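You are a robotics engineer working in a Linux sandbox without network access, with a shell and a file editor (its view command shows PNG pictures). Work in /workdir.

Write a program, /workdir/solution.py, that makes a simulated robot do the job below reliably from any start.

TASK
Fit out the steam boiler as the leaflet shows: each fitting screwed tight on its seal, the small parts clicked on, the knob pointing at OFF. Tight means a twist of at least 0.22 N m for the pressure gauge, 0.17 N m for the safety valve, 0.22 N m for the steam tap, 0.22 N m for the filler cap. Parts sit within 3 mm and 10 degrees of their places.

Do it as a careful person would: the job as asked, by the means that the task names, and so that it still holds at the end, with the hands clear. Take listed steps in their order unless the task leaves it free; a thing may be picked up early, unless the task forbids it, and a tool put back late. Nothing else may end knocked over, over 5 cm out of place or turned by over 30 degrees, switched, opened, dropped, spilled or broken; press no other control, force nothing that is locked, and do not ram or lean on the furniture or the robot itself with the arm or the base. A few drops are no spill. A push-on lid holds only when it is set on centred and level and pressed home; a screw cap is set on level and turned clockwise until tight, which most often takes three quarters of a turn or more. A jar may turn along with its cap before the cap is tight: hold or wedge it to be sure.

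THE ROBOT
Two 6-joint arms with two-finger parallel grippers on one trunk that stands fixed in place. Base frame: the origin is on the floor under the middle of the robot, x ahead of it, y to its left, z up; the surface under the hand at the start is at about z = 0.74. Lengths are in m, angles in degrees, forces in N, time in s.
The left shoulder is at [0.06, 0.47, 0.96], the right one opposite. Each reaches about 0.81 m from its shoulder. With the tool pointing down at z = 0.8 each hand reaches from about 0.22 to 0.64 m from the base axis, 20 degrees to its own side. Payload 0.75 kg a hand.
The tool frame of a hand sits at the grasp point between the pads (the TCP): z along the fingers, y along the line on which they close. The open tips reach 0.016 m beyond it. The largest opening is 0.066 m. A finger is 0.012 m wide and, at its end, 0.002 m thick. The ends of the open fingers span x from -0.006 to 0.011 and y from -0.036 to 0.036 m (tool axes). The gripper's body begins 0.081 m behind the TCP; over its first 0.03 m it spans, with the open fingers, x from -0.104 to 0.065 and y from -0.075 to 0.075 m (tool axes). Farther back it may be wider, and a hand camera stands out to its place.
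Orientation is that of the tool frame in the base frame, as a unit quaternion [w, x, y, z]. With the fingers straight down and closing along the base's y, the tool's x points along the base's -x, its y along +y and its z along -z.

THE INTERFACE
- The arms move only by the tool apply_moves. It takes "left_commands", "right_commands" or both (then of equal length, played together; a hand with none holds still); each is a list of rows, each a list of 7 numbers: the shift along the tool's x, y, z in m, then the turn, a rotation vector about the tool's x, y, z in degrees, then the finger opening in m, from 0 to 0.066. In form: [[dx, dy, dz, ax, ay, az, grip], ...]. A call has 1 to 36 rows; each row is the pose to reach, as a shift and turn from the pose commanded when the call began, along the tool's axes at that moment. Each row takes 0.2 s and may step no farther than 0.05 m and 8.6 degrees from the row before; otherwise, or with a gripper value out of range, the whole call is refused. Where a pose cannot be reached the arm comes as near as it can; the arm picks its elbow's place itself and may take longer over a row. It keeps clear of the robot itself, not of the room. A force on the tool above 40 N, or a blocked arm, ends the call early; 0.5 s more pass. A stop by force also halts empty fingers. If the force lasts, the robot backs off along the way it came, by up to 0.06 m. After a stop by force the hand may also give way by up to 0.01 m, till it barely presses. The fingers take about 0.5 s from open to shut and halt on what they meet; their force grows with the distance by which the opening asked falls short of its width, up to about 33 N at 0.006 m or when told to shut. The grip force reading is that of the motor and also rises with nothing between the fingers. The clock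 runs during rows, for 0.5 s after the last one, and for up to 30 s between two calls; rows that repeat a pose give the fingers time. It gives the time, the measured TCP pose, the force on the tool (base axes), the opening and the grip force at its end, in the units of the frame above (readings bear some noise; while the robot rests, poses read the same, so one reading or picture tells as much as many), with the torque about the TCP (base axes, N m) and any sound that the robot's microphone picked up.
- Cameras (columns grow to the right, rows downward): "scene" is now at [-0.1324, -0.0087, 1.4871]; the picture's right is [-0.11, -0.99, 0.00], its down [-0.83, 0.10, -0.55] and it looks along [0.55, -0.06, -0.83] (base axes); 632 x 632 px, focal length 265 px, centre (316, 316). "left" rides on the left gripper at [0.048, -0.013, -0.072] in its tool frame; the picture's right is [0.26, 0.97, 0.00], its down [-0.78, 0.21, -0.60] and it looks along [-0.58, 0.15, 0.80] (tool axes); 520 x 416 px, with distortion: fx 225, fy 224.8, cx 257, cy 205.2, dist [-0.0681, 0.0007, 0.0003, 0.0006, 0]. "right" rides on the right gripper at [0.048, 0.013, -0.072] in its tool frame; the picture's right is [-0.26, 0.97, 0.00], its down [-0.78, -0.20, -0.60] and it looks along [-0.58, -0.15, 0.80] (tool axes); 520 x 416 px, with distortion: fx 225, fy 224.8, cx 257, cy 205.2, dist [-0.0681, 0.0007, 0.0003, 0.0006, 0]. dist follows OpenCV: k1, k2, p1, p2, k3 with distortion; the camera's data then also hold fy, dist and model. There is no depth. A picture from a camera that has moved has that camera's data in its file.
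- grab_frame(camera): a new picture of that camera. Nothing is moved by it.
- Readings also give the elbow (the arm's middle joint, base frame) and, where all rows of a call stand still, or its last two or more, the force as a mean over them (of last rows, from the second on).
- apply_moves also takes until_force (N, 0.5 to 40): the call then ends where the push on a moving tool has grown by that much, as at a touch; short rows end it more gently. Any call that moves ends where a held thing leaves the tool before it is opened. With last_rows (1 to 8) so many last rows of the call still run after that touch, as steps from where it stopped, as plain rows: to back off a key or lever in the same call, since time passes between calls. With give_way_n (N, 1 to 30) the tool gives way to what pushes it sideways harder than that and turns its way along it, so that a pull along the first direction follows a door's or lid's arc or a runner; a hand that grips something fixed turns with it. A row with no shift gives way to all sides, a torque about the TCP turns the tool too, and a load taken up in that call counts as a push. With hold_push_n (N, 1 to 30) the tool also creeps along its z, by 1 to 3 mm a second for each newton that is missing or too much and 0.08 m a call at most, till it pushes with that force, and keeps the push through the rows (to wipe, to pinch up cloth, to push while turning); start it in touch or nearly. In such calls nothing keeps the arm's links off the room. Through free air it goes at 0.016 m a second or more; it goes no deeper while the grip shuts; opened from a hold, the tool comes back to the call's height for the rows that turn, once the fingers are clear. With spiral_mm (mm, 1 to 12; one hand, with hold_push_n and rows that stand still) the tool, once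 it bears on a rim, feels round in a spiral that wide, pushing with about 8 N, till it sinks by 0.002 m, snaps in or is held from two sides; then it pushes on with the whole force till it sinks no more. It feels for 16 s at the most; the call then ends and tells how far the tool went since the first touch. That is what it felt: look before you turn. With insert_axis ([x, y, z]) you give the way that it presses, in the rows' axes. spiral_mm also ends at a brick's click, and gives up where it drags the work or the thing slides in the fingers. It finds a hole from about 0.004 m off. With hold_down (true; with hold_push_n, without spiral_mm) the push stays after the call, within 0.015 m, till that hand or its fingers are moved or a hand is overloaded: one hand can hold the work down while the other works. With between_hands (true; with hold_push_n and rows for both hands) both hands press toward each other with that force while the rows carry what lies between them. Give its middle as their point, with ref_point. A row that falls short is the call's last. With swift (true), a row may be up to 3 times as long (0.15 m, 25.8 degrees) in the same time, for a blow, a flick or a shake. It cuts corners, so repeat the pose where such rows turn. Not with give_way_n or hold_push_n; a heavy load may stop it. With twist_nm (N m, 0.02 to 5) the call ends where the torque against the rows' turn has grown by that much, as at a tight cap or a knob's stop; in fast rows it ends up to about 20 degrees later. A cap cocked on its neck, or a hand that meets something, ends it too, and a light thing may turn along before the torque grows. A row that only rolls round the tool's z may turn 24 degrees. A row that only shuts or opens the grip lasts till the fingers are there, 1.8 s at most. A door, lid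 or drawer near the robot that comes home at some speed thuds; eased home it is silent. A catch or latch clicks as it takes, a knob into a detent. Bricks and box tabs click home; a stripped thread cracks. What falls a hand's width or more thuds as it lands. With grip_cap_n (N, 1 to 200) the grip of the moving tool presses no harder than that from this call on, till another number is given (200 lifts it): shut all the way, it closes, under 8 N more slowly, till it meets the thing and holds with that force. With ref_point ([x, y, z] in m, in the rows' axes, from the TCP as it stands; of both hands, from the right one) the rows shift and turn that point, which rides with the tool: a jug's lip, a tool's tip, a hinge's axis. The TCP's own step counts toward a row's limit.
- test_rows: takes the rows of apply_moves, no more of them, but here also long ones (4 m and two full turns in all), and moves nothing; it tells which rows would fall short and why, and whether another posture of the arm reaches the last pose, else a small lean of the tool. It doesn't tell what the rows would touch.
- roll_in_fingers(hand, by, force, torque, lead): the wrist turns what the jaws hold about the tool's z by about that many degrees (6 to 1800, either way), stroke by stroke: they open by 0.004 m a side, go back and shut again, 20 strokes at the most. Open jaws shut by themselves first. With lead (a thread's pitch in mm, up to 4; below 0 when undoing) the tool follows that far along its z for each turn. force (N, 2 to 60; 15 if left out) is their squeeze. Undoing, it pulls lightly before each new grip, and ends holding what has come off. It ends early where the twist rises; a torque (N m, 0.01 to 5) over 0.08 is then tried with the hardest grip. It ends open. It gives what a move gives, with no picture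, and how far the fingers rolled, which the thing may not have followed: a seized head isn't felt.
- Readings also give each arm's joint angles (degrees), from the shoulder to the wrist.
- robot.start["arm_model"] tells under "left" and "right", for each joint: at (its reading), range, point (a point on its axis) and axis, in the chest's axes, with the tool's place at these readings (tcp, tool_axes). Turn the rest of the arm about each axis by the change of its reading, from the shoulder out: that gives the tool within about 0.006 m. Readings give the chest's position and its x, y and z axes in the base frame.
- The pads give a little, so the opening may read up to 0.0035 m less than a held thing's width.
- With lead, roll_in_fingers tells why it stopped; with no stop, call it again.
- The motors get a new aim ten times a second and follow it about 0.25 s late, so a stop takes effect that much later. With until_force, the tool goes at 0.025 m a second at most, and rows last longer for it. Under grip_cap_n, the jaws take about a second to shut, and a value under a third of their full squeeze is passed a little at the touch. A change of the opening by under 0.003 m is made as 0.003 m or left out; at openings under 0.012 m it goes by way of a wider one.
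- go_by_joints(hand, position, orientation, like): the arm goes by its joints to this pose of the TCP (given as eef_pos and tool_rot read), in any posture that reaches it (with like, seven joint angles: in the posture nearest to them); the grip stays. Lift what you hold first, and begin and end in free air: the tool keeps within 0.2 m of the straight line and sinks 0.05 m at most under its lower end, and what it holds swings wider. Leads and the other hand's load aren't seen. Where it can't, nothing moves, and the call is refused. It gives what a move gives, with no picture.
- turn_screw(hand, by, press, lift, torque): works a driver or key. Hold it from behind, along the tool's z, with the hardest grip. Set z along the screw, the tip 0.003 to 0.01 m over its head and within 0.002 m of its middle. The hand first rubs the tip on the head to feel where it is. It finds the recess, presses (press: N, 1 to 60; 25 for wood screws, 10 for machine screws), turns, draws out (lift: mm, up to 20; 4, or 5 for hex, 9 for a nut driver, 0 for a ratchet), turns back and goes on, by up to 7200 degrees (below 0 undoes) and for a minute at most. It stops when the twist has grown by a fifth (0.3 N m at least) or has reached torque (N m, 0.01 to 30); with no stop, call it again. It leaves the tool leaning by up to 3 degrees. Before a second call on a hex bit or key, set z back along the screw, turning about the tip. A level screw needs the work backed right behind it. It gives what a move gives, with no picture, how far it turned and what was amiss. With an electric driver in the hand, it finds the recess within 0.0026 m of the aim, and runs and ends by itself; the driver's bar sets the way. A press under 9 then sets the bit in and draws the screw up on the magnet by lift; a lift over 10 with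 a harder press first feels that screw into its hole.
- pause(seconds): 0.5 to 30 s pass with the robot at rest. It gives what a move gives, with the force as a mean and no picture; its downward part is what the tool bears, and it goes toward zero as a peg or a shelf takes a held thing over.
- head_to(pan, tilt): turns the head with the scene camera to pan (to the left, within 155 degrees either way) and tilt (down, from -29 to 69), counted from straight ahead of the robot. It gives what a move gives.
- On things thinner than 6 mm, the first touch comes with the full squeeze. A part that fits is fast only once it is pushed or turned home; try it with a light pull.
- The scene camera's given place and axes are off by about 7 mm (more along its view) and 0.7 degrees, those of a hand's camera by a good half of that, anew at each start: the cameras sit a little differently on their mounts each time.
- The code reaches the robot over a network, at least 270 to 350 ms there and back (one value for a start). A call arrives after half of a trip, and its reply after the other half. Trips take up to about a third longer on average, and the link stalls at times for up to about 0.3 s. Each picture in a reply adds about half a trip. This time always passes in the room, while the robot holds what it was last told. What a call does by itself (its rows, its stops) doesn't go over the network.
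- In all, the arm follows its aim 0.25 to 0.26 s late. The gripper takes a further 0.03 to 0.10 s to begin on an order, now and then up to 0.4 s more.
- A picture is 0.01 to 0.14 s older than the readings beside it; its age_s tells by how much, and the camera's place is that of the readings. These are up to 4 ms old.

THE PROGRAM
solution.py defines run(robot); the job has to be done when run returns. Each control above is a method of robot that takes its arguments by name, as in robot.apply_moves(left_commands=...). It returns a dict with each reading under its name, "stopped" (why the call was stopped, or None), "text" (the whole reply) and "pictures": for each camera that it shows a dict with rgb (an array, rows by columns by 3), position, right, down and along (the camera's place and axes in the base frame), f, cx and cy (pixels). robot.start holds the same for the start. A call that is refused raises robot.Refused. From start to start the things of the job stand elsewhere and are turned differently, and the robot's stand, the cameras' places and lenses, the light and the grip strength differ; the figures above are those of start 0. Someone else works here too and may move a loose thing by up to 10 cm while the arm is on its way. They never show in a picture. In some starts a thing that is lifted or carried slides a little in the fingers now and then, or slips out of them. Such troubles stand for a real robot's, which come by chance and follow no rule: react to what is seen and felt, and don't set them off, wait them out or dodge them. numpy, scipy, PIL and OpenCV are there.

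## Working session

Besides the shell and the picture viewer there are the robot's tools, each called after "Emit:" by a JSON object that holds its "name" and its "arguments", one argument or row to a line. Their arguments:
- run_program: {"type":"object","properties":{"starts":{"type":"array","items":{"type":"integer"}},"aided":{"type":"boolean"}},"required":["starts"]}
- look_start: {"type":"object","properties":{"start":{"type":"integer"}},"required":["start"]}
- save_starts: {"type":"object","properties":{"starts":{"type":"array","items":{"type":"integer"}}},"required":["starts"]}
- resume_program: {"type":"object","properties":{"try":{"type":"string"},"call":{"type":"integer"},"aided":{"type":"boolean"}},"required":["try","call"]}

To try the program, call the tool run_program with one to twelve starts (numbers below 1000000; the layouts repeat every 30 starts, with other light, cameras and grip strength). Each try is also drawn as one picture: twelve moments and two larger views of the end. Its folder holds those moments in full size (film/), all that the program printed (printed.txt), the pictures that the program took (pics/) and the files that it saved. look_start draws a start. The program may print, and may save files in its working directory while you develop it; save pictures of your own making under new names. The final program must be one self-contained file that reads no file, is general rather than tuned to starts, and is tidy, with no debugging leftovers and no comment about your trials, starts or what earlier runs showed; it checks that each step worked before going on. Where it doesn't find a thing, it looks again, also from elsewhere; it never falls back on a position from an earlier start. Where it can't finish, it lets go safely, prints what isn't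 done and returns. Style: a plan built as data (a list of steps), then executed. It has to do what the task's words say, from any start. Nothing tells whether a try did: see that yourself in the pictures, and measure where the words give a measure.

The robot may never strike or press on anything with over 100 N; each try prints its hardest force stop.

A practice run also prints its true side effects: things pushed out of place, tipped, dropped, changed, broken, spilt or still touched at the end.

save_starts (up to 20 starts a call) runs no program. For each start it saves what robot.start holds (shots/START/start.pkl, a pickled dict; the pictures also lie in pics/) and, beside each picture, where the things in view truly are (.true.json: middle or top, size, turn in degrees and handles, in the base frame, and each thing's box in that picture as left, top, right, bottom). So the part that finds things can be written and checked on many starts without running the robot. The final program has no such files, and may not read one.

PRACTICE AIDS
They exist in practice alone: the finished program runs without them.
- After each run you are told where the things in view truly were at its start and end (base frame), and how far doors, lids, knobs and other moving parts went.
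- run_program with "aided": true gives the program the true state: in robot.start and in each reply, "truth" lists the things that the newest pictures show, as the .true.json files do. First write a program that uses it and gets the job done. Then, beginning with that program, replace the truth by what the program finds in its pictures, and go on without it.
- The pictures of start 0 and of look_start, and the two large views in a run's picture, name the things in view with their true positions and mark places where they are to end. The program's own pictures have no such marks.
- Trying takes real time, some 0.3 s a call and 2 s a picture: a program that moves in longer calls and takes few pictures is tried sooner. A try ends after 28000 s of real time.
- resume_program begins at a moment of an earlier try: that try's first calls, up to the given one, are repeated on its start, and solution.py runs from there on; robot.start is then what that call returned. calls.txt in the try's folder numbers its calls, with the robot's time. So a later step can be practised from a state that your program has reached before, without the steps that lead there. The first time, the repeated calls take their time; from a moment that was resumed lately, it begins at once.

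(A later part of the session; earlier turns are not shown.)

```bash
cd /workdir && cat src/f_things.py src/g_world.py
```

```text
# ---------------------------------------------------------------------------- the things of the job
# Sizes are in mm. A part's frame lies at its lower end, z along its axis; the boiler's on its top face.

BOILER_HEIGHT = 0.099
STUDS = {'GAUGE': (100, 13.6, 4.8, 2.2), 'SAFETY': (0, 15.15, 6.45, 3.75), 'STEAM': (-100, 16.85, 8.2, 5.4)}
SITES = {'WATER': (-36, 100), 'OUTLET': (-36, -105), 'red post': (-10, 30), 'green post': (-56, 30),
         'knob pin': (-39, -35), **{name: (56, stud[0]) for name, stud in STUDS.items()}}


def boiler_marks():
    solids = []
    for y, hexagon, radius, bore in STUDS.values():
        solids += [drum(BRASS, hexagon, 0, 4.6, at=(56, y), sides=6), drum(BRASS, radius, 4.6, 22.8, 0.65, at=(56, y)),
                   drum(HOLE, bore, 22.8, 22.85, at=(56, y), sides=14)]
    for site, colour, disc, radius in (('red post', RED, 11.9, 4.7), ('green post', GREEN, 13.4, 6.3)):
        solids += [drum(colour, disc, 0, 0.3, at=SITES[site]), drum(WHITE, radius, 0.3, 8.6, 0.65, at=SITES[site])]
    water, outlet = {'at': SITES['WATER'], 'sides': 32}, {'at': SITES['OUTLET']}
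    return solids + [drum(BRASS, 25.9, 0, 4.6, **water), drum(BRASS, 19.25, 4.6, 30.8, 0.65, **water),
                     drum(BLACK, 14.15, 30.8, 30.85, **water), drum(STEEL, 2.85, 0, 11.8, 0.65, at=SITES['knob pin']),
                     drum(STEEL, 10.9, 0, 20, **outlet), drum(HOLE, 5.05, 20, 20.05, **outlet)]


BOILER_BOX = loft(GREY, ((-88, 98), (-145.6, 145.6), -86), ((-88, 98), (-145.6, 145.6), -3.4),
                  ((-84.6, 94.6), (-142.2, 142.2), 0))
BOILER_MARKS = Shape(*boiler_marks())
BOILER = Shape(BOILER_BOX, *BOILER_MARKS.solids)
BOILER_FOOT = Shape(block(BLACK, (-91, 101), (-149, 149), (-99, -74)), block(GREY, (-7, 17), (-172, 172), (-99, -94)))
BOILER_BULKS = [slab((-90, 100), (-148, 148), (-99, 0)), slab((-7, 17), (-172, 172), (-99, -93)),
                post(26, 0, 4.6, SITES['WATER']), post(19.3, 0, 31, SITES['WATER']), post(11, 0, 20, SITES['OUTLET']),
                post(4.7, 0, 8.6, SITES['red post']), post(6.3, 0, 8.6, SITES['green post']),
                post(2.9, 0, 12, SITES['knob pin'])]
for y_, hexagon_, radius_, _ in STUDS.values():
    BOILER_BULKS += [post(hexagon_, 0, 4.6, (56, y_)), post(radius_, 0, 23, (56, y_))]

LEAFLET = Shape(block(WHITE, (0, 3), (-210, 210), (0, 306)).moved(rot('y', 30)))
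LEAFLET_BULK = slab((-4, 40), (-220, 220), (0, 315)).moved(rot('y', 30))
OFF_TABLE = Shape(block(GREY, (-3000, 228), (-3000, 3000), (730, 740)),
                  *(block(GREY, (228, 3000), (680 * s, 3000 * s), (730, 740)) for s in (1, -1)))
ROOM_BULKS = [slab((-300, 190), (-900, 900), (700, 850))] + [post(100, 740, 1020, (60, y)) for y in (-470, 470)]

FINGER = [Shape(loft(BLACK, ((-26.4, 23.35), (7.13 * s, 32.9 * s), -55), ((-0.65, 9.17), (0, 1.93 * s), 16)))
          for s in (1, -1)]
KNUCKLE = [Shape(drum(BLACK, 13, 7.5 * s, 31 * s, sides=16, frame=shift(0.0166, 0, -0.0511) @ rot('x', -90)),
                 block(BLACK, (-25, 28), (7.5 * s, 32 * s), (-85, -55))) for s in (1, -1)]


class Thing:
    """Something on the table: how it looks, the room it takes, and how a hand may take it."""

    def __init__(self, name, colour, solids, bulks, tilts=(0,), period=0, hold=None, squeeze=12, reversible=False):
        self.name, self.colour, self.shape, self.bulks = name, colour, Shape(*solids), bulks
        self.tilts = tilts            # of its axis, in the poses in which it can rest; the usual one first
        self.period = period          # its look repeats after this turn about its axis; 0 if it is round
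        self.hold = hold              # (height, half width, step between the azimuths at which the jaws fit)
        self.squeeze = squeeze        # N, with which it is carried
        self.reversible = reversible  # either end may be up
        self.whole = self.shape       # what it looks like with all that it carries at the start
        self.middle = UP * self.shape.skin[0][self.shape.skin[2] == colour, 2].mean()
        self.T, self.fitted = None, False

    @property
    def centre(self):
        return apply(self.T, self.middle)

    def resting(self, tilt, x, y, floor):
        """Its pose when it rests at that tilt with its middle over x, y."""
        T = rot('y', tilt) @ pose(-self.middle)
        return shift(x, y, floor - apply(T, self.shape.corners)[:, 2].min()) @ T


def seal(name, colour, inner, outer):
    return Thing(name, colour, ring(colour, inner, outer, 4), [post(outer, 0, 4)], hold=(2, outer, 0),
                 squeeze=10, reversible=True)


def lens(name, colour, radius):
    return Thing(name, colour, [drum(colour, radius, 0, 17, 0.8)], [post(radius, 0, 17)], (0, 90, 180),
                 hold=(11, radius, 0))


SEAL_PEGS = {'black seal': ((-35, -35), 18.2), 'green seal': ((35, -35), 7.7), 'blue seal': ((35, 40), 4.0),
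             'red seal': ((-35, 40), 5.7)}
PEG_SEATS = {name: shift(x * MM, y * MM, 0.022) for name, ((x, y), _) in SEAL_PEGS.items()}
FITTING_PEGS = [((40, 38), 18), ((-39, 39), 7.5), ((-39, -45), 4.5), ((40, -45), 6)]
SPOUT = shift(z=0.03) @ rot('y', 90)


def make_things():
    """Everything that lies about, in the order in which it is best looked for."""
    board = block(WOOD, (-80, 80), (-80, 80), (0, 10))
    pegs = [solid for at, radius in SEAL_PEGS.values()
            for solid in (drum(WOOD, radius + 3.7, 10, 22, at=at), drum(WOOD, radius, 22, 27.6, at=at))]
    lobes = [drum(RED, 6.4, 0, 16, at=rot('z', a)[:2, 0] * 13.6, sides=14) for a in range(0, 360, 60)]
    things = [
        Thing('seal board', WOOD, [board] + pegs, [slab((-80, 80), (-80, 80), (0, 10))]
              + [post(radius + 3.7, 10, 22, at) for at, radius in SEAL_PEGS.values()], period=360),
        Thing('fitting board', WOOD, [board] + [drum(VAGUE, radius, 10, 20, at=at) for at, radius in FITTING_PEGS],
              [slab((-80, 80), (-80, 80), (0, 10))] + [post(radius, 10, 20, at) for at, radius in FITTING_PEGS],
              period=360),
        Thing('stopper stand', WOOD, [drum(WOOD, 22, 0, 20), drum(HOLE, 5, 20, 20.05)], [post(22, 0, 20)]),
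        seal('black seal', BLACK, 19.8, 25.8), seal('green seal', GREEN, 9.05, 15.05),
        seal('red seal', RED, 7.25, 13.35), seal('blue seal', BLUE, 5.55, 11.75),
        Thing('filler cap', BLACK, [drum(BLACK, 24.6, 0, 46, 0.8, sides=32)], [post(25, 0, 46)], (0, 90, 180),
              hold=(34, 24.8, 0)),
        Thing('pressure gauge', WHITE,
              [drum(BRASS, 11.5, 0, 22, sides=6, phase=30), drum(BRASS, 8.5, 22, 27.5),
               drum(VAGUE, 24.75, 27.5, 45, 1.6, sides=32), drum(WHITE, 22.4, 45, 45.05, sides=32)],
              [post(11.5, 0, 27.5), post(24.8, 27.5, 45)], (0, 65, 180), 60, (36.5, 24.75, 0)),
        Thing('strainer', STEEL,
              [drum(STEEL, 12.5, 0, 22), drum(STEEL, 18, 22, 24, sides=32), block(STEEL, (-7, 7), (-2.5, 2.5), (24, 38))],
              [post(12.5, 0, 22), post(18, 22, 24), slab((-7, 7), (-2.5, 2.5), (24, 38))], (0, 80), 180,
              (32, 2.5, 180)),
        Thing('red handwheel', RED, [drum(RED, 20, 0, 16, sides=6)] + lobes, [post(19, 0, 16)], (0, 90, 180), 60,
              (10, 17.6, 60)),
        Thing('safety valve', BRASS,
              [drum(BRASS, 13, 0, 18, sides=6, phase=30), drum(BRASS, 10.45, 18, 30.1),
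               lathe(BRASS, [(12.5, 30.1), (12.5, 53.8), (6.3, 57)]), drum(RED, 3, 57, 62, sides=14),
               drum(RED, 6.55, 62, 66), drum(HOLE, 6.8, -0.05, 0)],
              [post(12.7, 0, 54), post(6.6, 54, 66)], (89, 0), 60, (41, 12.5, 0)),
        Thing('steam tap', BRASS,
              [drum(BRASS, 14.75, 0, 18, sides=6, phase=30), drum(BRASS, 12.15, 18, 45.9, 0.65),
               drum(STEEL, 2.8, 45.9, 57.5, 0.7, sides=14), drum(HOLE, 8.4, -0.05, 0),
               lathe(BRASS, [(5.1, 10), (5.2, 20), (4, 25.8)], sides=14, frame=SPOUT)],
              [post(14.5, 0, 18), post(12.2, 18, 46), post(3, 46, 58), post(5.5, 0, 26).moved(SPOUT)], (95, 0), 360,
              (40, 12.15, 0)),
        Thing('heat knob', BLACK,
              [drum(BLACK, 16.4, 0, 20, 0.9), block(WHITE, (0.8, 15.1), (-2.15, 2.15), (20, 20.1))],
              [post(16.4, 0, 20)], (0, 90, 180), 360, (12, 16.4, 0)),
        Thing('blue stopper', BLUE, [lathe(STEEL, [(3.2, 0), (4.2, 1), (4.2, 16.2)]), drum(BLUE, 10, 16.2, 36, 0.7)],
              [post(4.2, 0, 16), post(10, 16, 36)], (91, 180), hold=(27, 10, 0)),
        lens('green lens', GREEN, 10), lens('red lens', RED, 8.5)]
    things = {thing.name: thing for thing in things}
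    things['seal board'].whole = Shape(board, *pegs, *(solid.moved(seat) for name, seat in PEG_SEATS.items()
                                                       for solid in things[name].shape.solids))
    return things


# ---------------------------------------------------------------------------- what is known of the scene

# The unknowns of the calibration, with their usual sizes: for each arm its joint offsets, its camera's
# mount and its footing; then the height and tilt of the robot's stand, and the boiler's shift and turn.
ARM_DOUBT = [1.0, 0.6, 0.6, 3.0, 2.0, 3.5] + [3.5 * MM] * 3 + [0.35] * 3 + [1.5 * MM] * 3 + [0.15] * 2
DOUBT = np.diag(ARM_DOUBT * 2 + [2 * MM, 0.3, 0.3, 0.012, 0.012, 1.2]) ** 2
OWN = {'left': slice(0, 17), 'right': slice(17, 34)}
CELL = 0.004
AZIMUTHS = np.arange(0, 360, 15)
LIKELY, SURE = 0.38, 0.72
GRID = np.stack(np.meshgrid(np.arange(0.235, 0.83, CELL), np.arange(-0.66, 0.66, CELL), indexing='ij'), -1)


def from_above(side, point, tilt=0.0, azimuth=0.0, roll=0.0):
    """A tool pose pointing down at a point, leaning outward from the shoulder or by an azimuth from that."""
    outward = heading(np.asarray(point) - SHOULDER[side])
    return shift(*np.moveaxis(point, -1, 0)) @ rot('z', outward + azimuth) @ rot('y', 180 - tilt) @ rot('z', roll)


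class World:
    """The arms' true joint angles, the boiler's place and the things' places, all worked out from pictures."""

    def __init__(self, robot):
        self.robot = robot
        self.arms = {side: Arm(robot, side) for side in SIDES}
        self.things = make_things()
        self.views, self.rng = [], np.random.default_rng(0)
        self.errors, self.doubt = np.zeros(len(DOUBT)), DOUBT
        self.first_views = {}
        self.boiler_guess = self.leaflet = None

    # The calibration

    def mount(self, side, errors):
        return nudge(nominal_mount(side), errors[..., OWN[side]][..., 6:12])

    def stand(self, side, errors):
        zero = 0 * errors[..., :1]
        footing = nudge(np.eye(4), np.concatenate([errors[..., OWN[side]][..., 12:], zero], -1), SHOULDER[side])
        whole = np.concatenate([zero, zero, errors[..., 34:37], zero], -1)
        return nudge(np.eye(4), whole, np.array([0.45, 0, TABLE])) @ footing

    def camera(self, view, errors=None):
        errors = self.errors if errors is None else errors
        tool = forward(view.side, view.read + errors[..., OWN[view.side]][..., :6])
        return self.stand(view.side, errors) @ tool @ self.mount(view.side, errors)

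    def boiler_at(self, errors):
        return shift(errors[..., 37], errors[..., 38]) @ self.boiler_guess @ rot('z', errors[..., 39])

    @property
    def boiler(self):
        return self.boiler_at(self.errors)

    def adopt(self, errors, doubt):
        self.errors, self.doubt = errors, doubt
        for side, arm in self.arms.items():
            arm.offset, arm.mount, arm.stand = errors[OWN[side]][:6], self.mount(side, errors), self.stand(side, errors)

    def calibrate(self, targets, search_with=(), least=0.25):
        """Updates the calibration from (view, shape, place, others), if the pictures bear the fit out."""
        targets = [(view, shape, lambda x, place=place: place(self.errors + x), others)
                   for view, shape, place, others in targets]
        start, reaches = None, (3, 2, 2)
        if search_with:
            backdrops = [Backdrop(view, others) for view, _, _, others in targets]
            seeds = self.rng.multivariate_normal(0 * self.errors, 0.6 * self.doubt, 500)
            start, _ = search(lambda x: np.mean([backdrop.overlap(shape, target[2](x)) for backdrop, target, shapes
                                                 in zip(backdrops, targets, search_with) for shape in shapes], 0),
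                              0.3 * self.doubt, seeds, rounds=10)
            reaches = (9, 7, 5, 4, 3, 2, 2)
        x, doubt, outlines = fit(targets, self.doubt, start, reaches)
        trusted = bool(agreement(outlines) > least and sum(outline.support for outline in outlines) > 40)
        if trusted:
            self.adopt(self.errors + x, doubt)
        return trusted

    def finger_targets(self, view):
        return [(view, finger, lambda errors, s=s: inverse(self.mount(view.side, errors)) @ shift(y=s * view.width / 2),
                 self.hand_bodies(view)[2:]) for finger, s in zip(FINGER, (1, -1))]

    def boiler_target(self, view):
        others = [body for body in self.bodies(view) if body[0] is not BOILER]
        return view, BOILER, lambda errors: inverse(self.camera(view, errors)) @ self.boiler_at(errors), others

    def calibrate_mount(self, view):
        """Fits the camera's mount to the open fingers in its picture."""
        self.first_views[view.side] = view
        found = self.calibrate(self.finger_targets(view), [[finger] for finger in FINGER])
        clear = np.isinf(Backdrop(view, self.hand_bodies(view)).distance)
        view.past_fingers = cv2.erode(clear.astype(np.uint8), np.ones((7, 7))) > 0
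        return found

    def calibrate_on_boiler(self, view, searching=False):
        view.shows_boiler = self.calibrate([self.boiler_target(view)], [[BOILER, BOILER_MARKS]] * searching)
        return view.shows_boiler

    def calibrate_afresh(self, views):
        """Solves for the whole calibration from all these views at once."""
        targets = [self.boiler_target(view) for view in views if view.shows_boiler]
        targets += [target for view in views for target in self.finger_targets(view)]
        errors, doubt, _ = fit(targets, DOUBT, self.errors, (4, 3, 2, 2))
        self.adopt(errors, doubt)

    def find_fixtures(self, picture):
        """A first place for the boiler, and the leaflet's, from a picture of the head camera."""
        view = View(picture)
        back = inverse(pose(picture['position'], np.array([picture['right'], picture['down'], picture['along']]).T))
        backdrop = Backdrop(view, [])

        def place(x, height):
            return shift(x[..., 0], x[..., 1], height + x[..., 2]) @ rot('z', x[..., 3])

        def locate(shapes, xs, ys, height, turn_doubt):
            seeds = np.array([(x, y, 0, 0) for x in xs for y in ys])
            doubt = np.diag([0.008, 0.008, 0.005, turn_doubt]) ** 2
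            x, score = search(lambda x: np.mean([backdrop.overlap(shape, back @ place(x, height))
                                                 for shape in shapes], 0), doubt, seeds)
            x += fit([(view, shapes[0], lambda dx: back @ place(x + dx, height), [])], doubt)[0]
            return place(x * [1, 1, 0, 1], height), score

        across = np.arange(-0.2, 0.21, 0.012)
        boiler, score = locate([BOILER, BOILER_MARKS], np.arange(0.36, 0.61, 0.012), across, TABLE + BOILER_HEIGHT, 1)
        self.boiler_guess = pose(boiler[:3, 3])
        self.leaflet = locate([LEAFLET], np.arange(0.64, 0.79, 0.02), across[::2], TABLE, 4)[0]
        return score > 0.25

    # What stands where

    def placed(self, without=()):
        held = [arm.held for arm in self.arms.values()]
        return [thing for thing in self.things.values()
                if thing.T is not None and thing not in without and thing not in held]

    def bulks(self, without=()):
        bulks = ROOM_BULKS + [LEAFLET_BULK.moved(self.leaflet)] + [bulk.moved(self.boiler) for bulk in BOILER_BULKS]
        return bulks + [bulk.moved(thing.T) for thing in self.placed(without) for bulk in thing.bulks]

    def hand_bodies(self, view):
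        back = inverse(self.arms[view.side].mount)
        return [(shape, back @ shift(y=s * view.width / 2)) for pair in (FINGER, KNUCKLE)
                for shape, s in zip(pair, (1, -1))]

    def bodies(self, view, without=()):
        """All known bodies in the frame of a view's camera."""
        back = inverse(self.camera(view))
        bodies = self.hand_bodies(view) + [(BOILER, back @ self.boiler), (BOILER_FOOT, back @ self.boiler),
                                           (LEAFLET, back @ self.leaflet), (OFF_TABLE, back)]
        if view.held is not None and view.held not in without:
            bodies.append((view.held.shape, inverse(self.arms[view.side].mount) @ view.in_hand))
        return bodies + [(thing.shape, back @ thing.T) for thing in self.placed(without)]

    def floor(self, xy):
        """The height of what a thing would rest on at these places."""
        supports = [BOILER_BULKS[0].moved(self.boiler)]
        supports += [bulk.moved(thing.T) for thing in self.placed() if thing.colour == WOOD for bulk in thing.bulks]
        height = np.full(xy.shape[:-1], TABLE)
        for bulk in supports:
            inside = bulk.distance(np.concatenate([xy, np.full(height.shape + (1,), bulk.T[2, 3])], -1)) < 0
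            height = np.maximum(height, inside * (bulk.T[2, 3] + bulk.half[2]))
        return height

    # Looking

    def view_of(self, arm, picture):
        view = View(picture)
        view.side, view.read, view.width = arm.side, arm.read, arm.width
        view.held, view.in_hand = arm.held, arm.in_hand
        self.views = self.views[-29:] + [view]
        return view

    def look(self, arm):
        return self.view_of(arm, self.robot.grab_frame(camera=arm.side)['pictures'][arm.side])

    def sharpness(self, side, camera, points, distance):
        """From 0 to 1, how well a hand's camera at that pose shows each point, past its open fingers."""
        view = self.first_views[side]
        local = apply(inverse(camera), points)
        pixels, far = view.project(local), norm(local, axis=1)
        shows = view.contains(pixels, 20) & (local[:, 2] > 0.6 * far) & view.past_fingers[view.cells(pixels, 4)]
        rays = unit(points - camera[:3, 3])
        for solid, T in ((BOILER_BOX, self.boiler), (LEAFLET.solids[0], self.leaflet)):
            shows &= solid.hit(apply(inverse(T), camera[:3, 3]), rays @ T[:3, :3]) > far
        return shows * np.minimum(1, (distance / far) ** 2) * ramp(-rays[:, 2], 0.2, 0.65)

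    def coverage(self, views, points, distance):
        return sum(self.sharpness(view.side, self.camera(view), points, distance) for view in views)

    def vantage(self, arm, points, worth, distance, bulks, unlike=()):
        """How much of what is worth seeing an empty hand's camera can show, and from which joint angles;
        postures like those of the given views count less."""
        count, uniform = 2000, self.rng.uniform
        back = uniform(0.7, 1.25, count) * distance - 0.075
        tools = from_above(arm.side, points[self.rng.choice(len(points), count, p=worth / worth.sum())],
                           uniform(0, 55, count), uniform(-130, 130, count), uniform(-180, 180, count)) \
            @ shift(uniform(-0.05, 0.4, count) * back - 0.01, 0, -back)
        q = arm.joints_for(tools)
        usable = np.flatnonzero((slack(q) > 2) & (tools[:, 1, 3] * SIGN[arm.side] > -0.15))[:250]
        if len(usable):
            usable = usable[clearance(tools[usable], hand_balls(WIDE), bulks) > 0.022][:110]
        gains = np.array([worth @ self.sharpness(arm.side, tools[i] @ arm.mount, points, distance) for i in usable])
        gains /= 1 + np.abs(q[usable] - arm.q).max(1) / 700
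        for view in unlike:
            gains *= ramp(norm((q[usable] - view.read) * [2, 1.5, 1.5, 1, 1, 0.7], axis=1), 10, 130)
        return (gains.max(), q[usable[gains.argmax()]]) if len(gains) else (0.0, None)

    # Finding things

    def refine(self, thing, T, views, doubt, shape=None, reaches=(6, 5, 4, 3, 2, 2)):
        """The pose near T at which the thing's outline lies on the pictures' edges, and how well it does."""
        shape, centre = shape or thing.shape, thing.middle
        scenes = [(view, inverse(self.camera(view)), self.bodies(view, [thing])) for view in views]
        x, _, outlines = fit([(view, shape, lambda x, back=back: back @ vary(T, centre, x), others)
                              for view, back, others in scenes], np.diag(doubt) ** 2, reaches=reaches)
        return vary(T, centre, x), outlines

    def best_spin(self, thing, T, views, shape):
        """T turned about its axis to where a spout, a mark or a corner shows."""
        spins = [T @ rot('z', angle) for angle in np.arange(0, thing.period, 90 if thing.colour == WOOD else 20)]
        scenes = [(view, inverse(self.camera(view)), self.bodies(view, [thing])) for view in views]
        return max(spins or [T], key=lambda spin: sum(Outline(view, shape, back @ spin, others, 3).support
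                                                      for view, back, others in scenes))

    def rest_doubt(self, thing, T, spread, swing):
        """How far a resting thing may be from T, in the order of vary(); on level ground its tilt is known."""
        rim = apply(T, thing.middle)[:2] + thing.shape.radius * rot('z', AZIMUTHS)[:, :2, 0]
        uneven = thing.colour != WOOD and thing.name not in PEG_SEATS and np.ptp(self.floor(rim)) > 0.003
        lying = abs(T[2, 2]) < 0.8
        tipping = 4 if uneven else 2 if lying else 0.3
        return np.array([spread, spread, (4 if uneven else 2) * MM, tipping, tipping, swing if lying else 0.1, 10])

    def sightings(self, thing, backdrops):
        """The places where most views show a patch of the thing's colour."""
        height = thing.resting(thing.tilts[0], 0, 0, 0)
        height = apply(height, thing.shape.skin[0][thing.shape.skin[2] == thing.colour])[:, 2].mean()
        points = np.dstack([GRID, self.floor(GRID) + height])
        seen = weight = 0
        for backdrop in backdrops:
            local = apply(inverse(self.camera(backdrop.view)), points)
            shows, likeness = backdrop.evidence(local, thing.colour)
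            shows = shows / (norm(local, axis=-1) ** 2 + 0.05) * 0.1
            seen, weight = seen + shows * likeness, weight + shows
        size = 0.4 * thing.shape.radius / CELL
        near, wide = (cv2.GaussianBlur(seen / (weight + 0.15), (0, 0), size * k) for k in (1, 2.5))
        response = near - 0.7 * wide
        peaks = (response == cv2.dilate(response, np.ones((2 * int(2 * size) + 3,) * 2))) & (response > 0.06)
        return GRID[peaks][np.argsort(-response[peaks])[:4]]

    def try_at(self, thing, xy, tilt, backdrops):
        """The merit of the best pose for the thing resting near xy at that tilt, and that pose."""
        T, shape = thing.resting(tilt, *xy, self.floor(xy)), thing.whole
        probes = apply(T, shape.centre) + 0.6 * shape.radius * np.vstack([np.eye(3), -np.eye(3)[:2]])
        shown = [self.coverage([backdrop.view], probes, 0.1).mean() for backdrop in backdrops]
        backdrops = [backdrops[i] for i in np.argsort(shown)[::-1][:3] if shown[i] > 0.15 * max(shown)]
        if not backdrops:
            return 0.0, None
        views, lying = [backdrop.view for backdrop in backdrops], 20 < tilt < 160
        backs = [inverse(self.camera(view)) for view in views]

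        def overlap(poses):
            return np.mean([backdrop.overlap(shape, back @ poses) for backdrop, back in zip(backdrops, backs)], 0)

        yaws, spins = range(0, 360 if lying else 1, 20), range(0, thing.period or 1, 90 if lying else 15)
        seeds = np.array([(0, 0, 0, 0, 0, yaw, spin) for yaw in yaws for spin in spins], float)
        doubt = self.rest_doubt(thing, T, 0.002 + 0.12 * shape.radius, 12)
        x, score = search(lambda x: overlap(vary(T, thing.middle, x)), np.diag(doubt) ** 2, seeds)
        best = (0.0, None)
        for flip in (0, 180)[:1 + lying]:
            if score > 0.1 and best[0] < SURE:
                found, _ = self.refine(thing, vary(T, thing.middle, x + flip * np.eye(7)[5]), views, doubt, shape, (6, 4))
                found = self.best_spin(thing, found, views, shape)
                found, outlines = self.refine(thing, found, views, doubt, shape, (4, 3, 2))
                merit = agreement(outlines) + 0.3 * overlap(found[None])[0] - 0.05 * (tilt != thing.tilts[0])
                best = max(best, (merit, found), key=lambda claim: claim[0])
        return best

    def claim(self, thing, backdrops):
        """The merit of the thing's likeliest pose in these views, and that pose."""
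        places, board = list(self.sightings(thing, backdrops)), self.things['seal board']
        if thing.name in PEG_SEATS and board.T is not None:
            places.insert(0, (board.T @ PEG_SEATS[thing.name])[:2, 3])
        best = (0.0, None)
        for tilt in thing.tilts:
            for xy in places:
                if best[0] < SURE:
                    best = max(best, self.try_at(thing, xy, tilt, backdrops), key=lambda found: found[0])
        return best

    def identify(self, views):
        """Places the things that are not yet placed: the wooden ones in turn, then whichever shows best."""
        missing = [thing for thing in self.things.values() if thing.T is None]
        for group in [[t] for t in missing if t.colour == WOOD] + [[t for t in missing if t.colour != WOOD]]:
            claims = {}
            while group:
                if len(claims) < len(group):
                    backdrops = [Backdrop(view, self.bodies(view)) for view in views]
                    claims.update({thing: self.claim(thing, backdrops) for thing in group if thing not in claims})
                winner = max(group, key=lambda thing: claims[thing][0])
                for thing in group: thing.merit = claims[thing][0]
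                if claims[winner][0] < LIKELY:
                    break
                winner.T = claims.pop(winner)[1]
                group.remove(winner)
                claims = {thing: (merit, T) for thing, (merit, T) in claims.items() if T is None or norm(
                    apply(T, thing.middle) - winner.centre) > 0.7 * (thing.shape.radius + winner.shape.radius)}
```

```bash
cd /workdir && cat src/h_moves.py src/i_grasps.py src/j_hands.py dev/rec.py dev/e7.py dev/e11.py dev/e6.py dev/show.py dev/sub.py dev/mont.py
```

```text
# ---------------------------------------------------------------------------- getting about and looking round

UNKNOWN_CLUTTER = slab((230, 900), (-700, 700), (740, 815))
SURVEY_POINTS = GRID[::7, ::7].reshape(-1, 2)


class Mover(World):
    """Moves one arm at a time, while the other waits aside."""

    def rest_posture(self, side):
        return solve(side, from_above(side, [0.30, 0.42 * SIGN[side], 1.06]))

    def balls(self, arm):
        balls = hand_balls(max(arm.grip, arm.width))
        if arm.held is None:
            return balls
        points = np.vstack([bulk.moved(arm.in_hand).surface() for bulk in arm.held.bulks])
        return np.vstack([balls, np.c_[points, np.full(len(points), 0.002)]])

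    def go(self, arm, q, bulks=None):
        """Takes an arm to these joint angles by a free way."""
        for other in self.arms.values():
            if other is not arm and np.abs(other.q - self.rest_posture(other.side))[:3].max() > 12:
                self.travel(other, self.rest_posture(other.side), bulks)
        self.travel(arm, q, bulks)

    def travel(self, arm, q, bulks):
        bulks = self.bulks() if bulks is None else bulks
        if not arm.in_step:
            arm.jump(arm.q)
        for margin in (0.028, 0.015, 0.006):
            path = route(arm, arm.q, q, self.balls(arm), bulks, margin)
            if path is not None:
                break
        else:
            raise Trouble(f'no free way for the {arm.side} arm')
        if not arm.follow(path[1:], pace=0.9 if margin > 0.02 else 0.5):
            raise Trouble(f'the {arm.side} arm was stopped on its way')

    def sweep(self, arm, points, worth, views, distance, most, bulks):
        """Takes pictures of those points that the views so far show least, while that pays."""
        for _ in range(most):
            wanted = worth * 0.3 ** self.coverage(views, points, distance)
            gain, q = self.vantage(arm, points, wanted, distance, bulks)
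            if gain < 0.02 * worth.sum():
                return
            self.go(arm, q, bulks)
            views.append(self.look(arm))
            self.calibrate_on_boiler(views[-1])

    def survey(self):
        """Calibrates both arms on the boiler and finds what lies on the table."""
        views = [self.view_of(arm, self.robot.start['pictures'][side]) for side, arm in self.arms.items()]
        for view in views:
            self.calibrate_mount(view)
        for side, arm in self.arms.items():
            arm.jump(self.rest_posture(side))
        if not self.find_fixtures(self.robot.grab_frame(camera='scene')['pictures']['scene']):
            raise Trouble('the boiler is not in sight')
        for view in views:
            self.calibrate_on_boiler(view, searching=True)
        table = np.c_[SURVEY_POINTS, self.floor(SURVEY_POINTS) + 0.015]
        for side, arm in self.arms.items():
            own = [view for view in views if view.side == side and view.shows_boiler]
            for distance in (0.3, 0.24, 0.22, 0.2, 0.2, 0.24, 0.24):
                if len(own) < 5:
                    marks, bulks = apply(self.boiler, BOILER_MARKS.centres), self.bulks() + [UNKNOWN_CLUTTER]
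                    self.go(arm, self.vantage(arm, marks + 0.005 * UP, np.ones(len(marks)), distance, bulks, own)[1], bulks)
                    views.append(self.look(arm))
                    own += [views[-1]] * self.calibrate_on_boiler(views[-1], searching=len(own) < 4)
            if len(own) < 4:
                raise Trouble(f'the {side} camera cannot make out the boiler')
            worth = ramp(table[:, 1] * SIGN[side], -0.08, 0.02) * (norm(table - SHOULDER[side], axis=1) < 0.8) \
                * (table[:, 2] < 0.8) * (LEAFLET_BULK.moved(self.leaflet).distance(table) > 0.02)
            self.sweep(arm, table, worth * ramp(np.abs(table[:, 1]), 0.7, 0.55), views, 0.3, 7, bulks)
        self.calibrate_afresh(views)
        self.identify(views)


# ---------------------------------------------------------------------------- choosing how to take a thing

LEANS = np.arange(-135, 136, 7.5)
PINCH = TIP - [0, 0, 0.004]
HOVER = 0.04
REGRASP_COST = 2.0


def grasps(thing):
    """Tool poses in the thing's frame, by their lean from its axis and their azimuth about it."""
    return shift(z=thing.hold[0] * MM) @ rot('z', AZIMUTHS) @ rot('y', 180 - LEANS[:, None]) @ pose(-PINCH)


def opening(thing, play):
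    return min(WIDE, 2 * (thing.hold[1] * MM + play))


def awkwardness(arm, tools, width, bulks, lifts=(0, 0.015, HOVER)):
    """The cost of coming straight down to each tool pose; infinite where there is no reach or no room."""
    flat = tools.reshape(-1, 4, 4)
    cost = (angle_between(flat[:, :3, 2], -UP) / 60) ** 2
    cost[cost > 1.4] = np.inf
    spare, room = np.full(len(flat), 99.0), np.full(len(flat), 1.0)
    for lift in lifts:
        open_ = np.isfinite(cost)
        spare[open_] = np.minimum(spare[open_], slack(arm.joints_for(pose(UP * lift) @ flat[open_])))
        cost[spare < 0] = np.inf
    for lift in lifts:
        open_ = np.isfinite(cost)
        if open_.any():
            room[open_] = np.minimum(room[open_], clearance(pose(UP * lift) @ flat[open_], hand_balls(width), bulks))
        cost[room < 1 * MM] = np.inf
    return (cost + ramp(spare, 16, 0) ** 2 + 2 * ramp(room, 9 * MM, 0) ** 2).reshape(tools.shape[:-2])


class Planner(Mover):
    """Chooses the arm, the grasp and any stop on the table by which a thing gets to its place."""

    def grasp_costs(self, thing, T, bulks, play=0.006):
        tools = T @ grasps(thing)
        return np.array([awkwardness(arm, tools, opening(thing, play), bulks) for arm in self.arms.values()])

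    def by_spin(self, thing, T, spins, bulks, stroke=0):
        """The poses that T gives at these steps of spin, and what each grasp costs there."""
        costs = self.grasp_costs(thing, T, bulks, 0.004)
        costs = np.max([np.roll(costs, k, -1) for k in range(stroke + 1)], 0)
        return [(T @ rot('z', AZIMUTHS[k]), np.roll(costs, -k, -1)) for k in spins]

    def free_spots(self, thing, bulks):
        """Free places on the table: one between the arms and one in front of each."""
        points = np.c_[GRID[8::3, ::3].reshape(-1, 2), np.full(GRID[8::3, ::3].size // 2, TABLE + 0.01)]
        room = np.min([bulk.distance(points) for bulk in bulks], 0) - thing.shape.radius
        crowding = np.where(room > 0.006, 0.08 * ramp(room, 0.05, 0), np.inf)
        far = [norm(points - SHOULDER[side], axis=1) for side in SIDES]
        wishes = [np.maximum(*far)] + [norm(points[:, :2] - (0.42, 0.33 * SIGN[side]), axis=1) / 3 for side in SIDES]
        return [points[np.argmin(wish + crowding), :2] for wish in wishes]

    def stops(self, thing, bulks):
        """The poses in which the thing could be set down on its way, with the grasps' costs."""
        every, found = range(len(AZIMUTHS)), []
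        for x, y in self.free_spots(thing, bulks):
            for tilt in thing.tilts:
                T = thing.resting(tilt, 0, 0, TABLE)
                if tilt == 0:
                    found += self.by_spin(thing, shift(x, y) @ T, every, bulks)
                elif tilt < 160 and thing.period != 360:
                    for yaw in range(0, 360, 30):
                        found += self.by_spin(thing, shift(x, y) @ rot('z', yaw) @ T, every, bulks)
                elif tilt < 160 and abs(angle_between(thing.T[:3, 2], UP) - tilt) < 15:
                    T = T @ rot('z', 180 - heading(thing.T[2, :2]))
                    for yaw in range(0, 360, 30):
                        found += self.by_spin(thing, shift(x, y) @ rot('z', yaw) @ T, [0], bulks)
        return found

    def plan_transfer(self, thing, goals, bulks):
        """The first carry of the cheapest way to one of the goals: cost, arm, grasp, pose to set the thing at,
        and whether that is a goal."""
        G, step = grasps(thing), thing.hold[2]
        fits = clearance(shift(z=2) @ G, hand_balls(opening(thing, 0.002)),
                         [bulk.moved(shift(z=2)) for bulk in thing.bulks]).reshape(G.shape[:2]) > 0
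        fits &= (AZIMUTHS % step == 0) if step else True
        taking = self.grasp_costs(thing, thing.T, bulks + [bulk.moved(thing.T) for bulk in thing.bulks])
        own = np.where(fits, 0, np.inf)
        places = goals
        onward = np.array([cost for _, cost in goals]) + own
        if (taking + onward).min() > REGRASP_COST + 1:
            stops = self.stops(thing, bulks)
            places, there = goals + stops, np.array([cost for _, cost in stops], np.float32) + own.astype(np.float32)
            for _ in range(2):
                rest = (there + onward.min(0)).min((1, 2, 3), keepdims=True)
                onward = np.vstack([onward[:len(goals)], there + rest + REGRASP_COST])
        total = taking + onward
        place, side, lean, azimuth = np.unravel_index(total.argmin(), total.shape)
        return total.min(), self.arms[SIDES[side]], G[lean, azimuth], places[place][0], place < len(goals)


# ---------------------------------------------------------------------------- taking and setting down


def above(T, height):
    return pose(UP * height) @ T


def unspun(T, like):
    """T turned about its own axis to be as near as it can to another pose."""
    return T @ rot('z', heading(T[:3, :3].T @ like[:3, 0]))


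class Handler(Planner):
    """Takes things, carries them and sets them down, looking before and after."""

    def set_grip(self, arm, width, force=200):
        arm.grip = width
        arm.command([arm.aim], wait=1, grip_cap_n=force)

    def confirm(self, thing, views):
        """Refits a resting thing to close views of it."""
        doubt = self.rest_doubt(thing, thing.T, 0.003, 4) * [1, 1, 1, 1.5, 1.5, 1, 1]
        T, outlines = self.refine(thing, thing.T, views, doubt, reaches=(9, 7, 5, 3, 2, 2))
        self.report('confirm', thing, T, views, outlines)
        if agreement(outlines) < 0.25:
            raise Trouble(f'the {thing.name} is not where it was')
        thing.T = T

    def take(self, arm, thing, grasp):
        planned, views = thing.T, []
        arm.grip = opening(thing, 0.007)
        self.go(arm, arm.joints_for(above(planned @ grasp, HOVER)))
        for height in (0.016, 0.008):
            views.append(self.look(arm))
            self.confirm(thing, views)
            target = (thing.T if thing.hold[2] else unspun(thing.T, planned)) @ grasp
            self.slide(arm, above(target, height), 0.1)
        arm.home_in(target, PINCH, 0.8 * MM)
        self.set_grip(arm, 0, thing.squeeze)
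        if abs(arm.width + 0.001 - 2 * thing.hold[1] * MM) > 0.005:
            raise Trouble(f'the fingers missed the {thing.name}')
        in_hand = inverse(arm.tool) @ thing.T
        arm.held, arm.in_hand = thing, shift(y=-apply(in_hand, UP * thing.hold[0] * MM)[1]) @ in_hand
        self.slide(arm, above(arm.tool, HOVER), 0.12)
        self.check_hand(arm, self.look(arm))

    def slide(self, arm, T, pace=0.3):
        if not arm.slide(T, pace=pace):
            raise Trouble(f'the {arm.side} arm was stopped')

    def check_hand(self, arm, view):
        """Measures how the held thing sits between the fingers."""
        thing, back, guess = arm.held, inverse(arm.mount), arm.in_hand
        pinch, doubt = apply(inverse(guess), PINCH), np.array([2 * MM, 0.5 * MM, 2 * MM, 1.5, 5, 1.5, 4])
        target = (view, thing.shape, lambda x: back @ vary(guess, pinch, x), self.bodies(view, [thing]))
        x, _, outlines = fit([target], np.diag(doubt) ** 2, reaches=(9, 7, 5, 3, 2, 2))
        self.report('hand', thing, arm.tool @ vary(guess, pinch, x), [view], outlines)
        if agreement(outlines) < 0.2:
            raise Trouble(f'the {thing.name} is not seen in the hand')
        arm.in_hand = view.in_hand = vary(guess, pinch, x)

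    def let_go(self, arm, play=0.004):
        thing = arm.held
        thing.T, arm.held = arm.tool @ arm.in_hand, None
        self.set_grip(arm, opening(thing, play), thing.squeeze)
        self.slide(arm, above(arm.tool, HOVER))

    def set_down(self, arm, place):
        """Sets the held thing on the table."""
        tip = apply(arm.in_hand, arm.held.middle)
        self.go(arm, arm.joints_for(above(place @ inverse(arm.in_hand), HOVER)))
        self.check_hand(arm, self.look(arm))
        target = place @ inverse(arm.in_hand)
        self.slide(arm, above(target, 0.008), 0.15)
        arm.home_in(above(target, -0.0005), tip, 3 * MM, tries=6)
        thing = arm.held
        self.let_go(arm)
        thing.T = place
        self.confirm(thing, [self.look(arm)])

    def boiler_seen(self, view, site):
        """The boiler's pose as this one view shows it, which holds for small moves of that arm."""
        guess, back, centre = self.boiler, inverse(self.camera(view)), np.r_[SITES[site], 0] * MM
        doubt = np.array([1.5 * MM] * 3 + [0.5] * 3 + [0.01])
        target = (view, BOILER, lambda x: back @ vary(guess, centre, x), self.boiler_target(view)[3])
        x, _, outlines = fit([target], np.diag(doubt) ** 2, reaches=(5, 3, 2, 2))
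        self.report('boiler', None, x, [view], outlines)
        return vary(guess, centre, x)

    def line_up(self, arm, site, seat, entry):
        """Brings the held thing upright over a site, its lower end just above the entry; returns the tool pose
        at which it would sit on its seat, given in the boiler's frame."""
        clear = entry - seat[2, 3]
        self.go(arm, arm.joints_for(above(self.boiler @ seat @ inverse(arm.in_hand), clear + 0.035)))
        for height in (0.016, 0.008):
            view = self.look(arm)
            self.check_hand(arm, view)
            seated = self.boiler_seen(view, site) @ seat @ inverse(arm.in_hand)
            self.slide(arm, above(seated, clear + height), 0.1)
        arm.home_in(above(seated, clear + 0.0015), arm.in_hand[:3, 3])
        return seated


import pickle, time, traceback
np.set_printoptions(precision=2, suppress=True, linewidth=200)
LOG=[]
class Rec:
    def __init__(s,r): s._r=r;s.start=r.start;s.Refused=r.Refused;s.last=r.start;s.truth={};LOG.append(('start',{},s._strip(r.start)))
    def _strip(s,o):
        d={k:v for k,v in o.items() if k!='pictures'}
        t=o.get('truth') or []
        if isinstance(t,dict): t=t.get('things',[])
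        for a in t: s.truth[a['name']]=a
        if 'time' in o: s.time=o['time']
        d['pictures']={c:{k:v for k,v in p.items() if k!='rgb'} for c,p in o.get('pictures',{}).items()};return d
    def __getattr__(s,n):
        def f(**k):
            o=getattr(s._r,n)(**k);LOG.append((n,k,s._strip(o)));s.last=o
            if o.get('stopped') or 'out of reach' in o['text']: print('!!',n,o.get('time'),o.get('stopped'),extra(o))
            return o
        return f
def extra(o): return [l for l in o['text'].split('\n') if not l.startswith(('left_','right_','chest','head pan','time','left joints allow','right joints allow'))]
def note(tag,**k): LOG.append(('note:'+tag,k,{}))
_command=Arm.command
def command(s,aims,*a,**k):
    b=(s.aim.copy(),s.read.copy());r=_command(s,aims,*a,**k);note('servo',h=s.side,aim0=b[0],read0=b[1],aims=np.array(aims),aim=s.aim.copy(),read=s.read.copy(),ok=r,held=s.held is not None,free=getattr(s,'free',True));return r
Arm.command=command
def run(robot):
    try: main(Rec(robot))
    except Exception: print(traceback.format_exc()[-1500:])
    finally: pickle.dump(LOG,open('log.pkl','wb'))
TN=lambda n:n.replace('blue stopper','blue outlet stopper').replace(' lens',' lamp lens')
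def ncalls(): return sum(1 for n,_,_ in LOG if not n.startswith('note') and n!='start')+Rec.base
Rec.base=0
def save(W,tag):
    d=dict(errors=W.errors,doubt=W.doubt,boiler_guess=W.boiler_guess,leaflet=W.leaflet,call=ncalls(),truth=W.robot.truth,
        things={n:(t.T,t.fitted) for n,t in W.things.items()},arms={s:(a.aim,a.in_step,a.lean,a.grip,a.held and a.held.name,a.in_hand) for s,a in W.arms.items()},
        first={s:(dict(rgb=v.rgb,f=v.focal[0],fy=v.focal[1],cx=v.middle[0],cy=v.middle[1],dist=v.distortion),v.past_fingers) for s,v in W.first_views.items()})
    pickle.dump(d,open('ck_%s.pkl'%tag,'wb'));print('ck',tag,d['call'])
def load(W,path):
    d=pickle.load(open('/workdir/runs/%s/ck_%s.pkl'%tuple(path.split(':')),'rb'));W.adopt(d['errors'],d['doubt']);W.boiler_guess,W.leaflet=d['boiler_guess'],d['leaflet'];Rec.base=d['call']
    if hasattr(W.robot,'truth'): W.robot.truth={**d['truth'],**W.robot.truth}
    for n,(T,f) in d['things'].items(): W.things[n].T,W.things[n].fitted=T,f
    for s,a in W.arms.items(): a.aim,a.in_step,a.lean,a.grip,h,a.in_hand=d['arms'][s];a.held=W.things.get(h)
    for s,(p,m) in d['first'].items(): W.first_views[s]=View(p);W.first_views[s].past_fingers=m
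NREP=[0]
def _report(W,kind,th,T,views,outs):
    v=views[-1];o=outs[-1];NREP[0]+=1
    note('fit',kind=kind,name=th and th.name,T=T,agree=agreement(outs),k=NREP[0],errors=W.errors,boiler=W.boiler,q=W.arms[v.side].q,side=v.side,in_hand=W.arms[v.side].in_hand)
    if th is None: s='%s'%(T[:6]*[1e3,1e3,1e3,1,1,1]).round(1)
    else:
        old=th.T if kind=='confirm' else W.arms[v.side].tool@W.arms[v.side].in_hand
        g=gap(T@pose(th.middle),old@pose(th.middle));t=W.robot.truth.get(TN(th.name),{})
        s='%s d=%s tilt %.1f (%s)'%(th.name,(g*[1e3,1e3,1e3,1,1,1]).round(1),angle_between(T[:3,2],UP),t.get('tilt'))
    if VERBOSE: print(' #%d %s %.2f %s'%(NREP[0],kind,agreement(outs),s))
    if th is not None and o.count and VERBOSE:
        uv=v.project(o.points);a,b=uv.min(0),uv.max(0);m=(a+b)/2;k=150/(max((b-a).max(),30)*.8)
        im=cv2.warpAffine(v.rgb[:,:,::-1].copy(),np.array([[k,0,150-k*m[0]],[0,k,150-k*m[1]]]),(300,300),flags=cv2.INTER_CUBIC)
        for p,g in zip(uv,o.weight*(np.abs(o.offset)<.8)): cv2.circle(im,tuple(((p-m)*k+150).round().astype(int)),1,(255,255,0) if g>.25 else (255,0,255),-1)
        im=np.ascontiguousarray(im[::-1,::-1]);cv2.putText(im,'%d %s %.2f'%(NREP[0],kind,agreement(outs)),(3,14),0,.5,(255,255,255),1);cv2.imwrite('fit%03d.jpg'%NREP[0],im)
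VERBOSE=True
World.report=_report
def st(arm,tag): print(' ',tag,'t%.0f w %.1f g %.1f F'%(arm.robot.time,arm.width*1e3,arm.squeeze),arm.force.round(0),[l for l in extra(arm.reply) if l.strip()][:3])
def goals_for(W,th,site,z,stroke=0):
    seat=shift(*np.array(SITES[site])*MM,z*MM)
    return W.by_spin(th,W.boiler@seat,range(24),W.bulks([th]),stroke)
def fetch(W,th,site,z,stroke=0):
    for _ in range(3):
        t=time.process_time();cost,arm,grasp,place,final=W.plan_transfer(th,goals_for(W,th,site,z,stroke),W.bulks([th]))
        print(th.name,'cost %.1f'%cost,arm.side,'final',final,'tilts %.0f %.0f'%(angle_between((th.T@grasp)[:3,2],-UP),angle_between((place@grasp)[:3,2],-UP)),'cpu %.1f'%(time.process_time()-t))
        W.take(arm,th,grasp);st(arm,'taken')
        if final: return arm,inverse(W.boiler)@place
        W.set_down(arm,place)
def main(robot):
    W=Handler(robot);load(W,'013_start0:survey')
    for n,site,entry in (('black seal','WATER',31),('green seal','STEAM',23),('red seal','SAFETY',23),('blue seal','GAUGE',23)):
        th=W.things[n];arm,seat=fetch(W,th,site,9)
        seated=W.line_up(arm,site,seat,entry*MM);print('  off',(gap(arm.tool@arm.in_hand,seated@arm.in_hand)*[1e3,1e3,1e3,1,1,1]).round(1));st(arm,'lined')
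        arm.nudge([0,0,-0.005,0,0,0],TIP,pace=.05);arm.home_in(above(seated,0.002),arm.in_hand[:3,3],3*MM,5);print('  off',(gap(arm.tool@arm.in_hand,seated@arm.in_hand)*[1e3,1e3,1e3,1,1,1]).round(1));st(arm,'down');W.look(arm)
        W.let_go(arm);th.T=W.boiler@shift(z=-0.0044)@seat;W.confirm(th,[W.look(arm)]);th.fitted=True
    save(W,'seals')
def main(robot):
    W=Handler(robot);load(W,'013_start0:survey');arm=W.arms['left']
    for n in ('black seal','red seal'):
        th=W.things[n];grasp=grasps(th)[18,0];g=W.by_spin(th,above(th.T,.05),[0],[]);cost,arm,grasp,place,final=W.plan_transfer(th,g,W.bulks([th]))
        planned, views = th.T, []
        arm.grip = opening(th, 0.007);W.go(arm, arm.joints_for(above(planned @ grasp, HOVER)))
        for height in (0.016, 0.008):
            views.append(W.look(arm));W.confirm(th, views);target = unspun(th.T, planned) @ grasp;W.slide(arm, above(target, height), 0.1)
        arm.home_in(target, PINCH, 0.8 * MM);W.look(arm);W.set_grip(arm,0,12);W.look(arm);T=arm.tool
        for h in (.004,.008,.012,.018,.03):
            if not arm.slide(above(T,h),pace=.12): break
            W.look(arm);print(n,h,(arm.tool-T)[:3,3]*1e3,arm.width,robot.truth[n]['centre'],robot.truth[n]['tilt'],robot.truth['seal board']['centre'],robot.truth['seal board']['tilt'])
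        W.look(arm)
        if not arm.in_step: arm.slide(above(arm.tool,.03))
        else:
            for f in (20,33): W.set_grip(arm,0,f);print(f,arm.width,arm.squeeze)
            arm.slide(above(T,.008),pace=.12);W.set_grip(arm,WIDE);arm.slide(above(T,.05))
def align_truth(W,tr):
    P=[(apply(th.T,th.shape.centre),np.array(tr[k]['centre'])) for n,th in W.things.items() for k in [n.replace('blue stopper','blue outlet stopper').replace(' lens',' lamp lens')] if th.T is not None and k in tr and n!='steam tap']
    a,b=np.array(P).transpose(1,0,2);k=norm(a-b,axis=1)<0.025
    for i in range(2):
        A,B=a[k,:2]-a[k,:2].mean(0),b[k,:2]-b[k,:2].mean(0);ang=np.degrees(np.arctan2((B[:,0]*A[:,1]-B[:,1]*A[:,0]).sum(),(A*B).sum()))
        E=shift(*a[k,:2].mean(0))@rot('z',ang)@shift(*-b[k,:2].mean(0));k=norm(apply(E,b)-a,axis=1)<0.007
    return E
def report(W,tr):
    E=align_truth(W,tr);out=[];err=[]
    for n,th in W.things.items():
        t=tr.get(n.replace('blue stopper','blue outlet stopper').replace(' lens',' lamp lens'))
        if th.T is None or t is None: out.append((n,'none' if th.T is None else 'notruth',t is not None,round(float(th.merit),2)));continue
        e=(apply(th.T,th.shape.centre)-apply(E,np.array(t['centre'])))*1e3;dt=angle_between(th.T[:3,2],UP)-t['tilt'];err.append(e)
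        if norm(e)>(9 if 'tap' in n or 'board' in n else 4) or abs(dt)>10 or th.merit<0.55: out.append((n,e.round().tolist(),round(dt),round(float(th.merit),2)))
    print('med',np.median(np.abs(err),0).round(1),out)
def main(robot):
    W=Mover(robot);t=time.process_time()
    try: W.survey()
    finally: pickle.dump(robot.truth,open('truth.pkl','wb'))
    print('sim %.0f cpu %.0f views %d'%(robot.time,time.process_time()-t,len(W.views)),end=' ');report(W,robot.truth)
from lib import *
run=sys.argv[1];LOG=getlog(run);a=int(sys.argv[2]);b=int(sys.argv[3]) if len(sys.argv)>3 else 10**6;k=int(os.environ.get('BASE',0));names=os.environ.get('TH','').split(',')
for n,kw,o in LOG:
    if n.startswith('note') or n=='start': continue
    k+=1
    if not a<=k<=b: continue
    h='left' if 'left_commands' in kw or kw.get('hand')=='left' or kw.get('camera')=='left' else 'right';rows=kw.get(h+'_commands',[])
    s='%d %s %s t%.1f '%(k,n[:5],h[0],o.get('time',0))
    if rows: s+='rows %d last %s %s '%(len(rows),(np.array(rows[-1])*[1e3,1e3,1e3,1,1,1,1e3]).round(1),{x:y for x,y in kw.items() if 'commands' not in x})
    if h+'_eef_pos' in o: s+='p %s w %.1f g %.1f F %s M %s '%((np.array(o[h+'_eef_pos'])*1e3).round(1),o[h+'_gripper_width']*1e3,o[h+'_grasp_force'],np.round(o[h+'_contact_force']),np.round(o[h+'_ft_torque'],2))
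    s+=' '.join(l for l in o['text'].split('\n') if l.strip() and not l.startswith(('left_','right_','chest','head pan','time','left joints','right joints','picture')) and n!='grab_frame')
    t=things_of(o.get('truth'))
    for x in names:
        if x in t: s+=' |%s %s yaw %s tilt %s'%(x[:6],t[x]['centre'],t[x]['yaw'],t[x]['tilt'])
    print(s[:420])
def sub(f,a,b,n=1):
    f='/workdir/src/'+[x for x in __import__('os').listdir('/workdir/src') if x.startswith(f+'_')][0] if len(f)==1 else f
    s=open(f).read();assert a in s,(f,a);assert n==0 or s.count(a)==n,(f,a,s.count(a));open(f,'w').write(s.replace(a,b))
import sys,cv2,numpy as np
# usage: mont.py out scale cols rot files...
out=sys.argv[1];sc=float(sys.argv[2]);cols=int(sys.argv[3]);rot=int(sys.argv[4]);ims=[]
for f in sys.argv[5:]:
    crop=None
    if '@' in f: f,c=f.split('@');crop=[int(x) for x in c.split(',')]
    im=cv2.imread(f)
    if crop: im=im[crop[1]:crop[3],crop[0]:crop[2]]
    if rot: im=im[::-1,::-1]
    im=cv2.resize(im,None,fx=sc,fy=sc,interpolation=cv2.INTER_CUBIC if sc>=1 else cv2.INTER_AREA)
    cv2.putText(im,f.split('/')[-1][:-4],(2,12),0,0.45,(0,255,255),1)
    ims.append(im)
H=max(i.shape[0] for i in ims);W=max(i.shape[1] for i in ims)
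rows=-(-len(ims)//cols)
M=np.zeros((rows*H,cols*W,3),np.uint8)
for k,i in enumerate(ims): M[k//cols*H:k//cols*H+i.shape[0],k%cols*W:k%cols*W+i.shape[1]]=i
cv2.imwrite(out,M)
```

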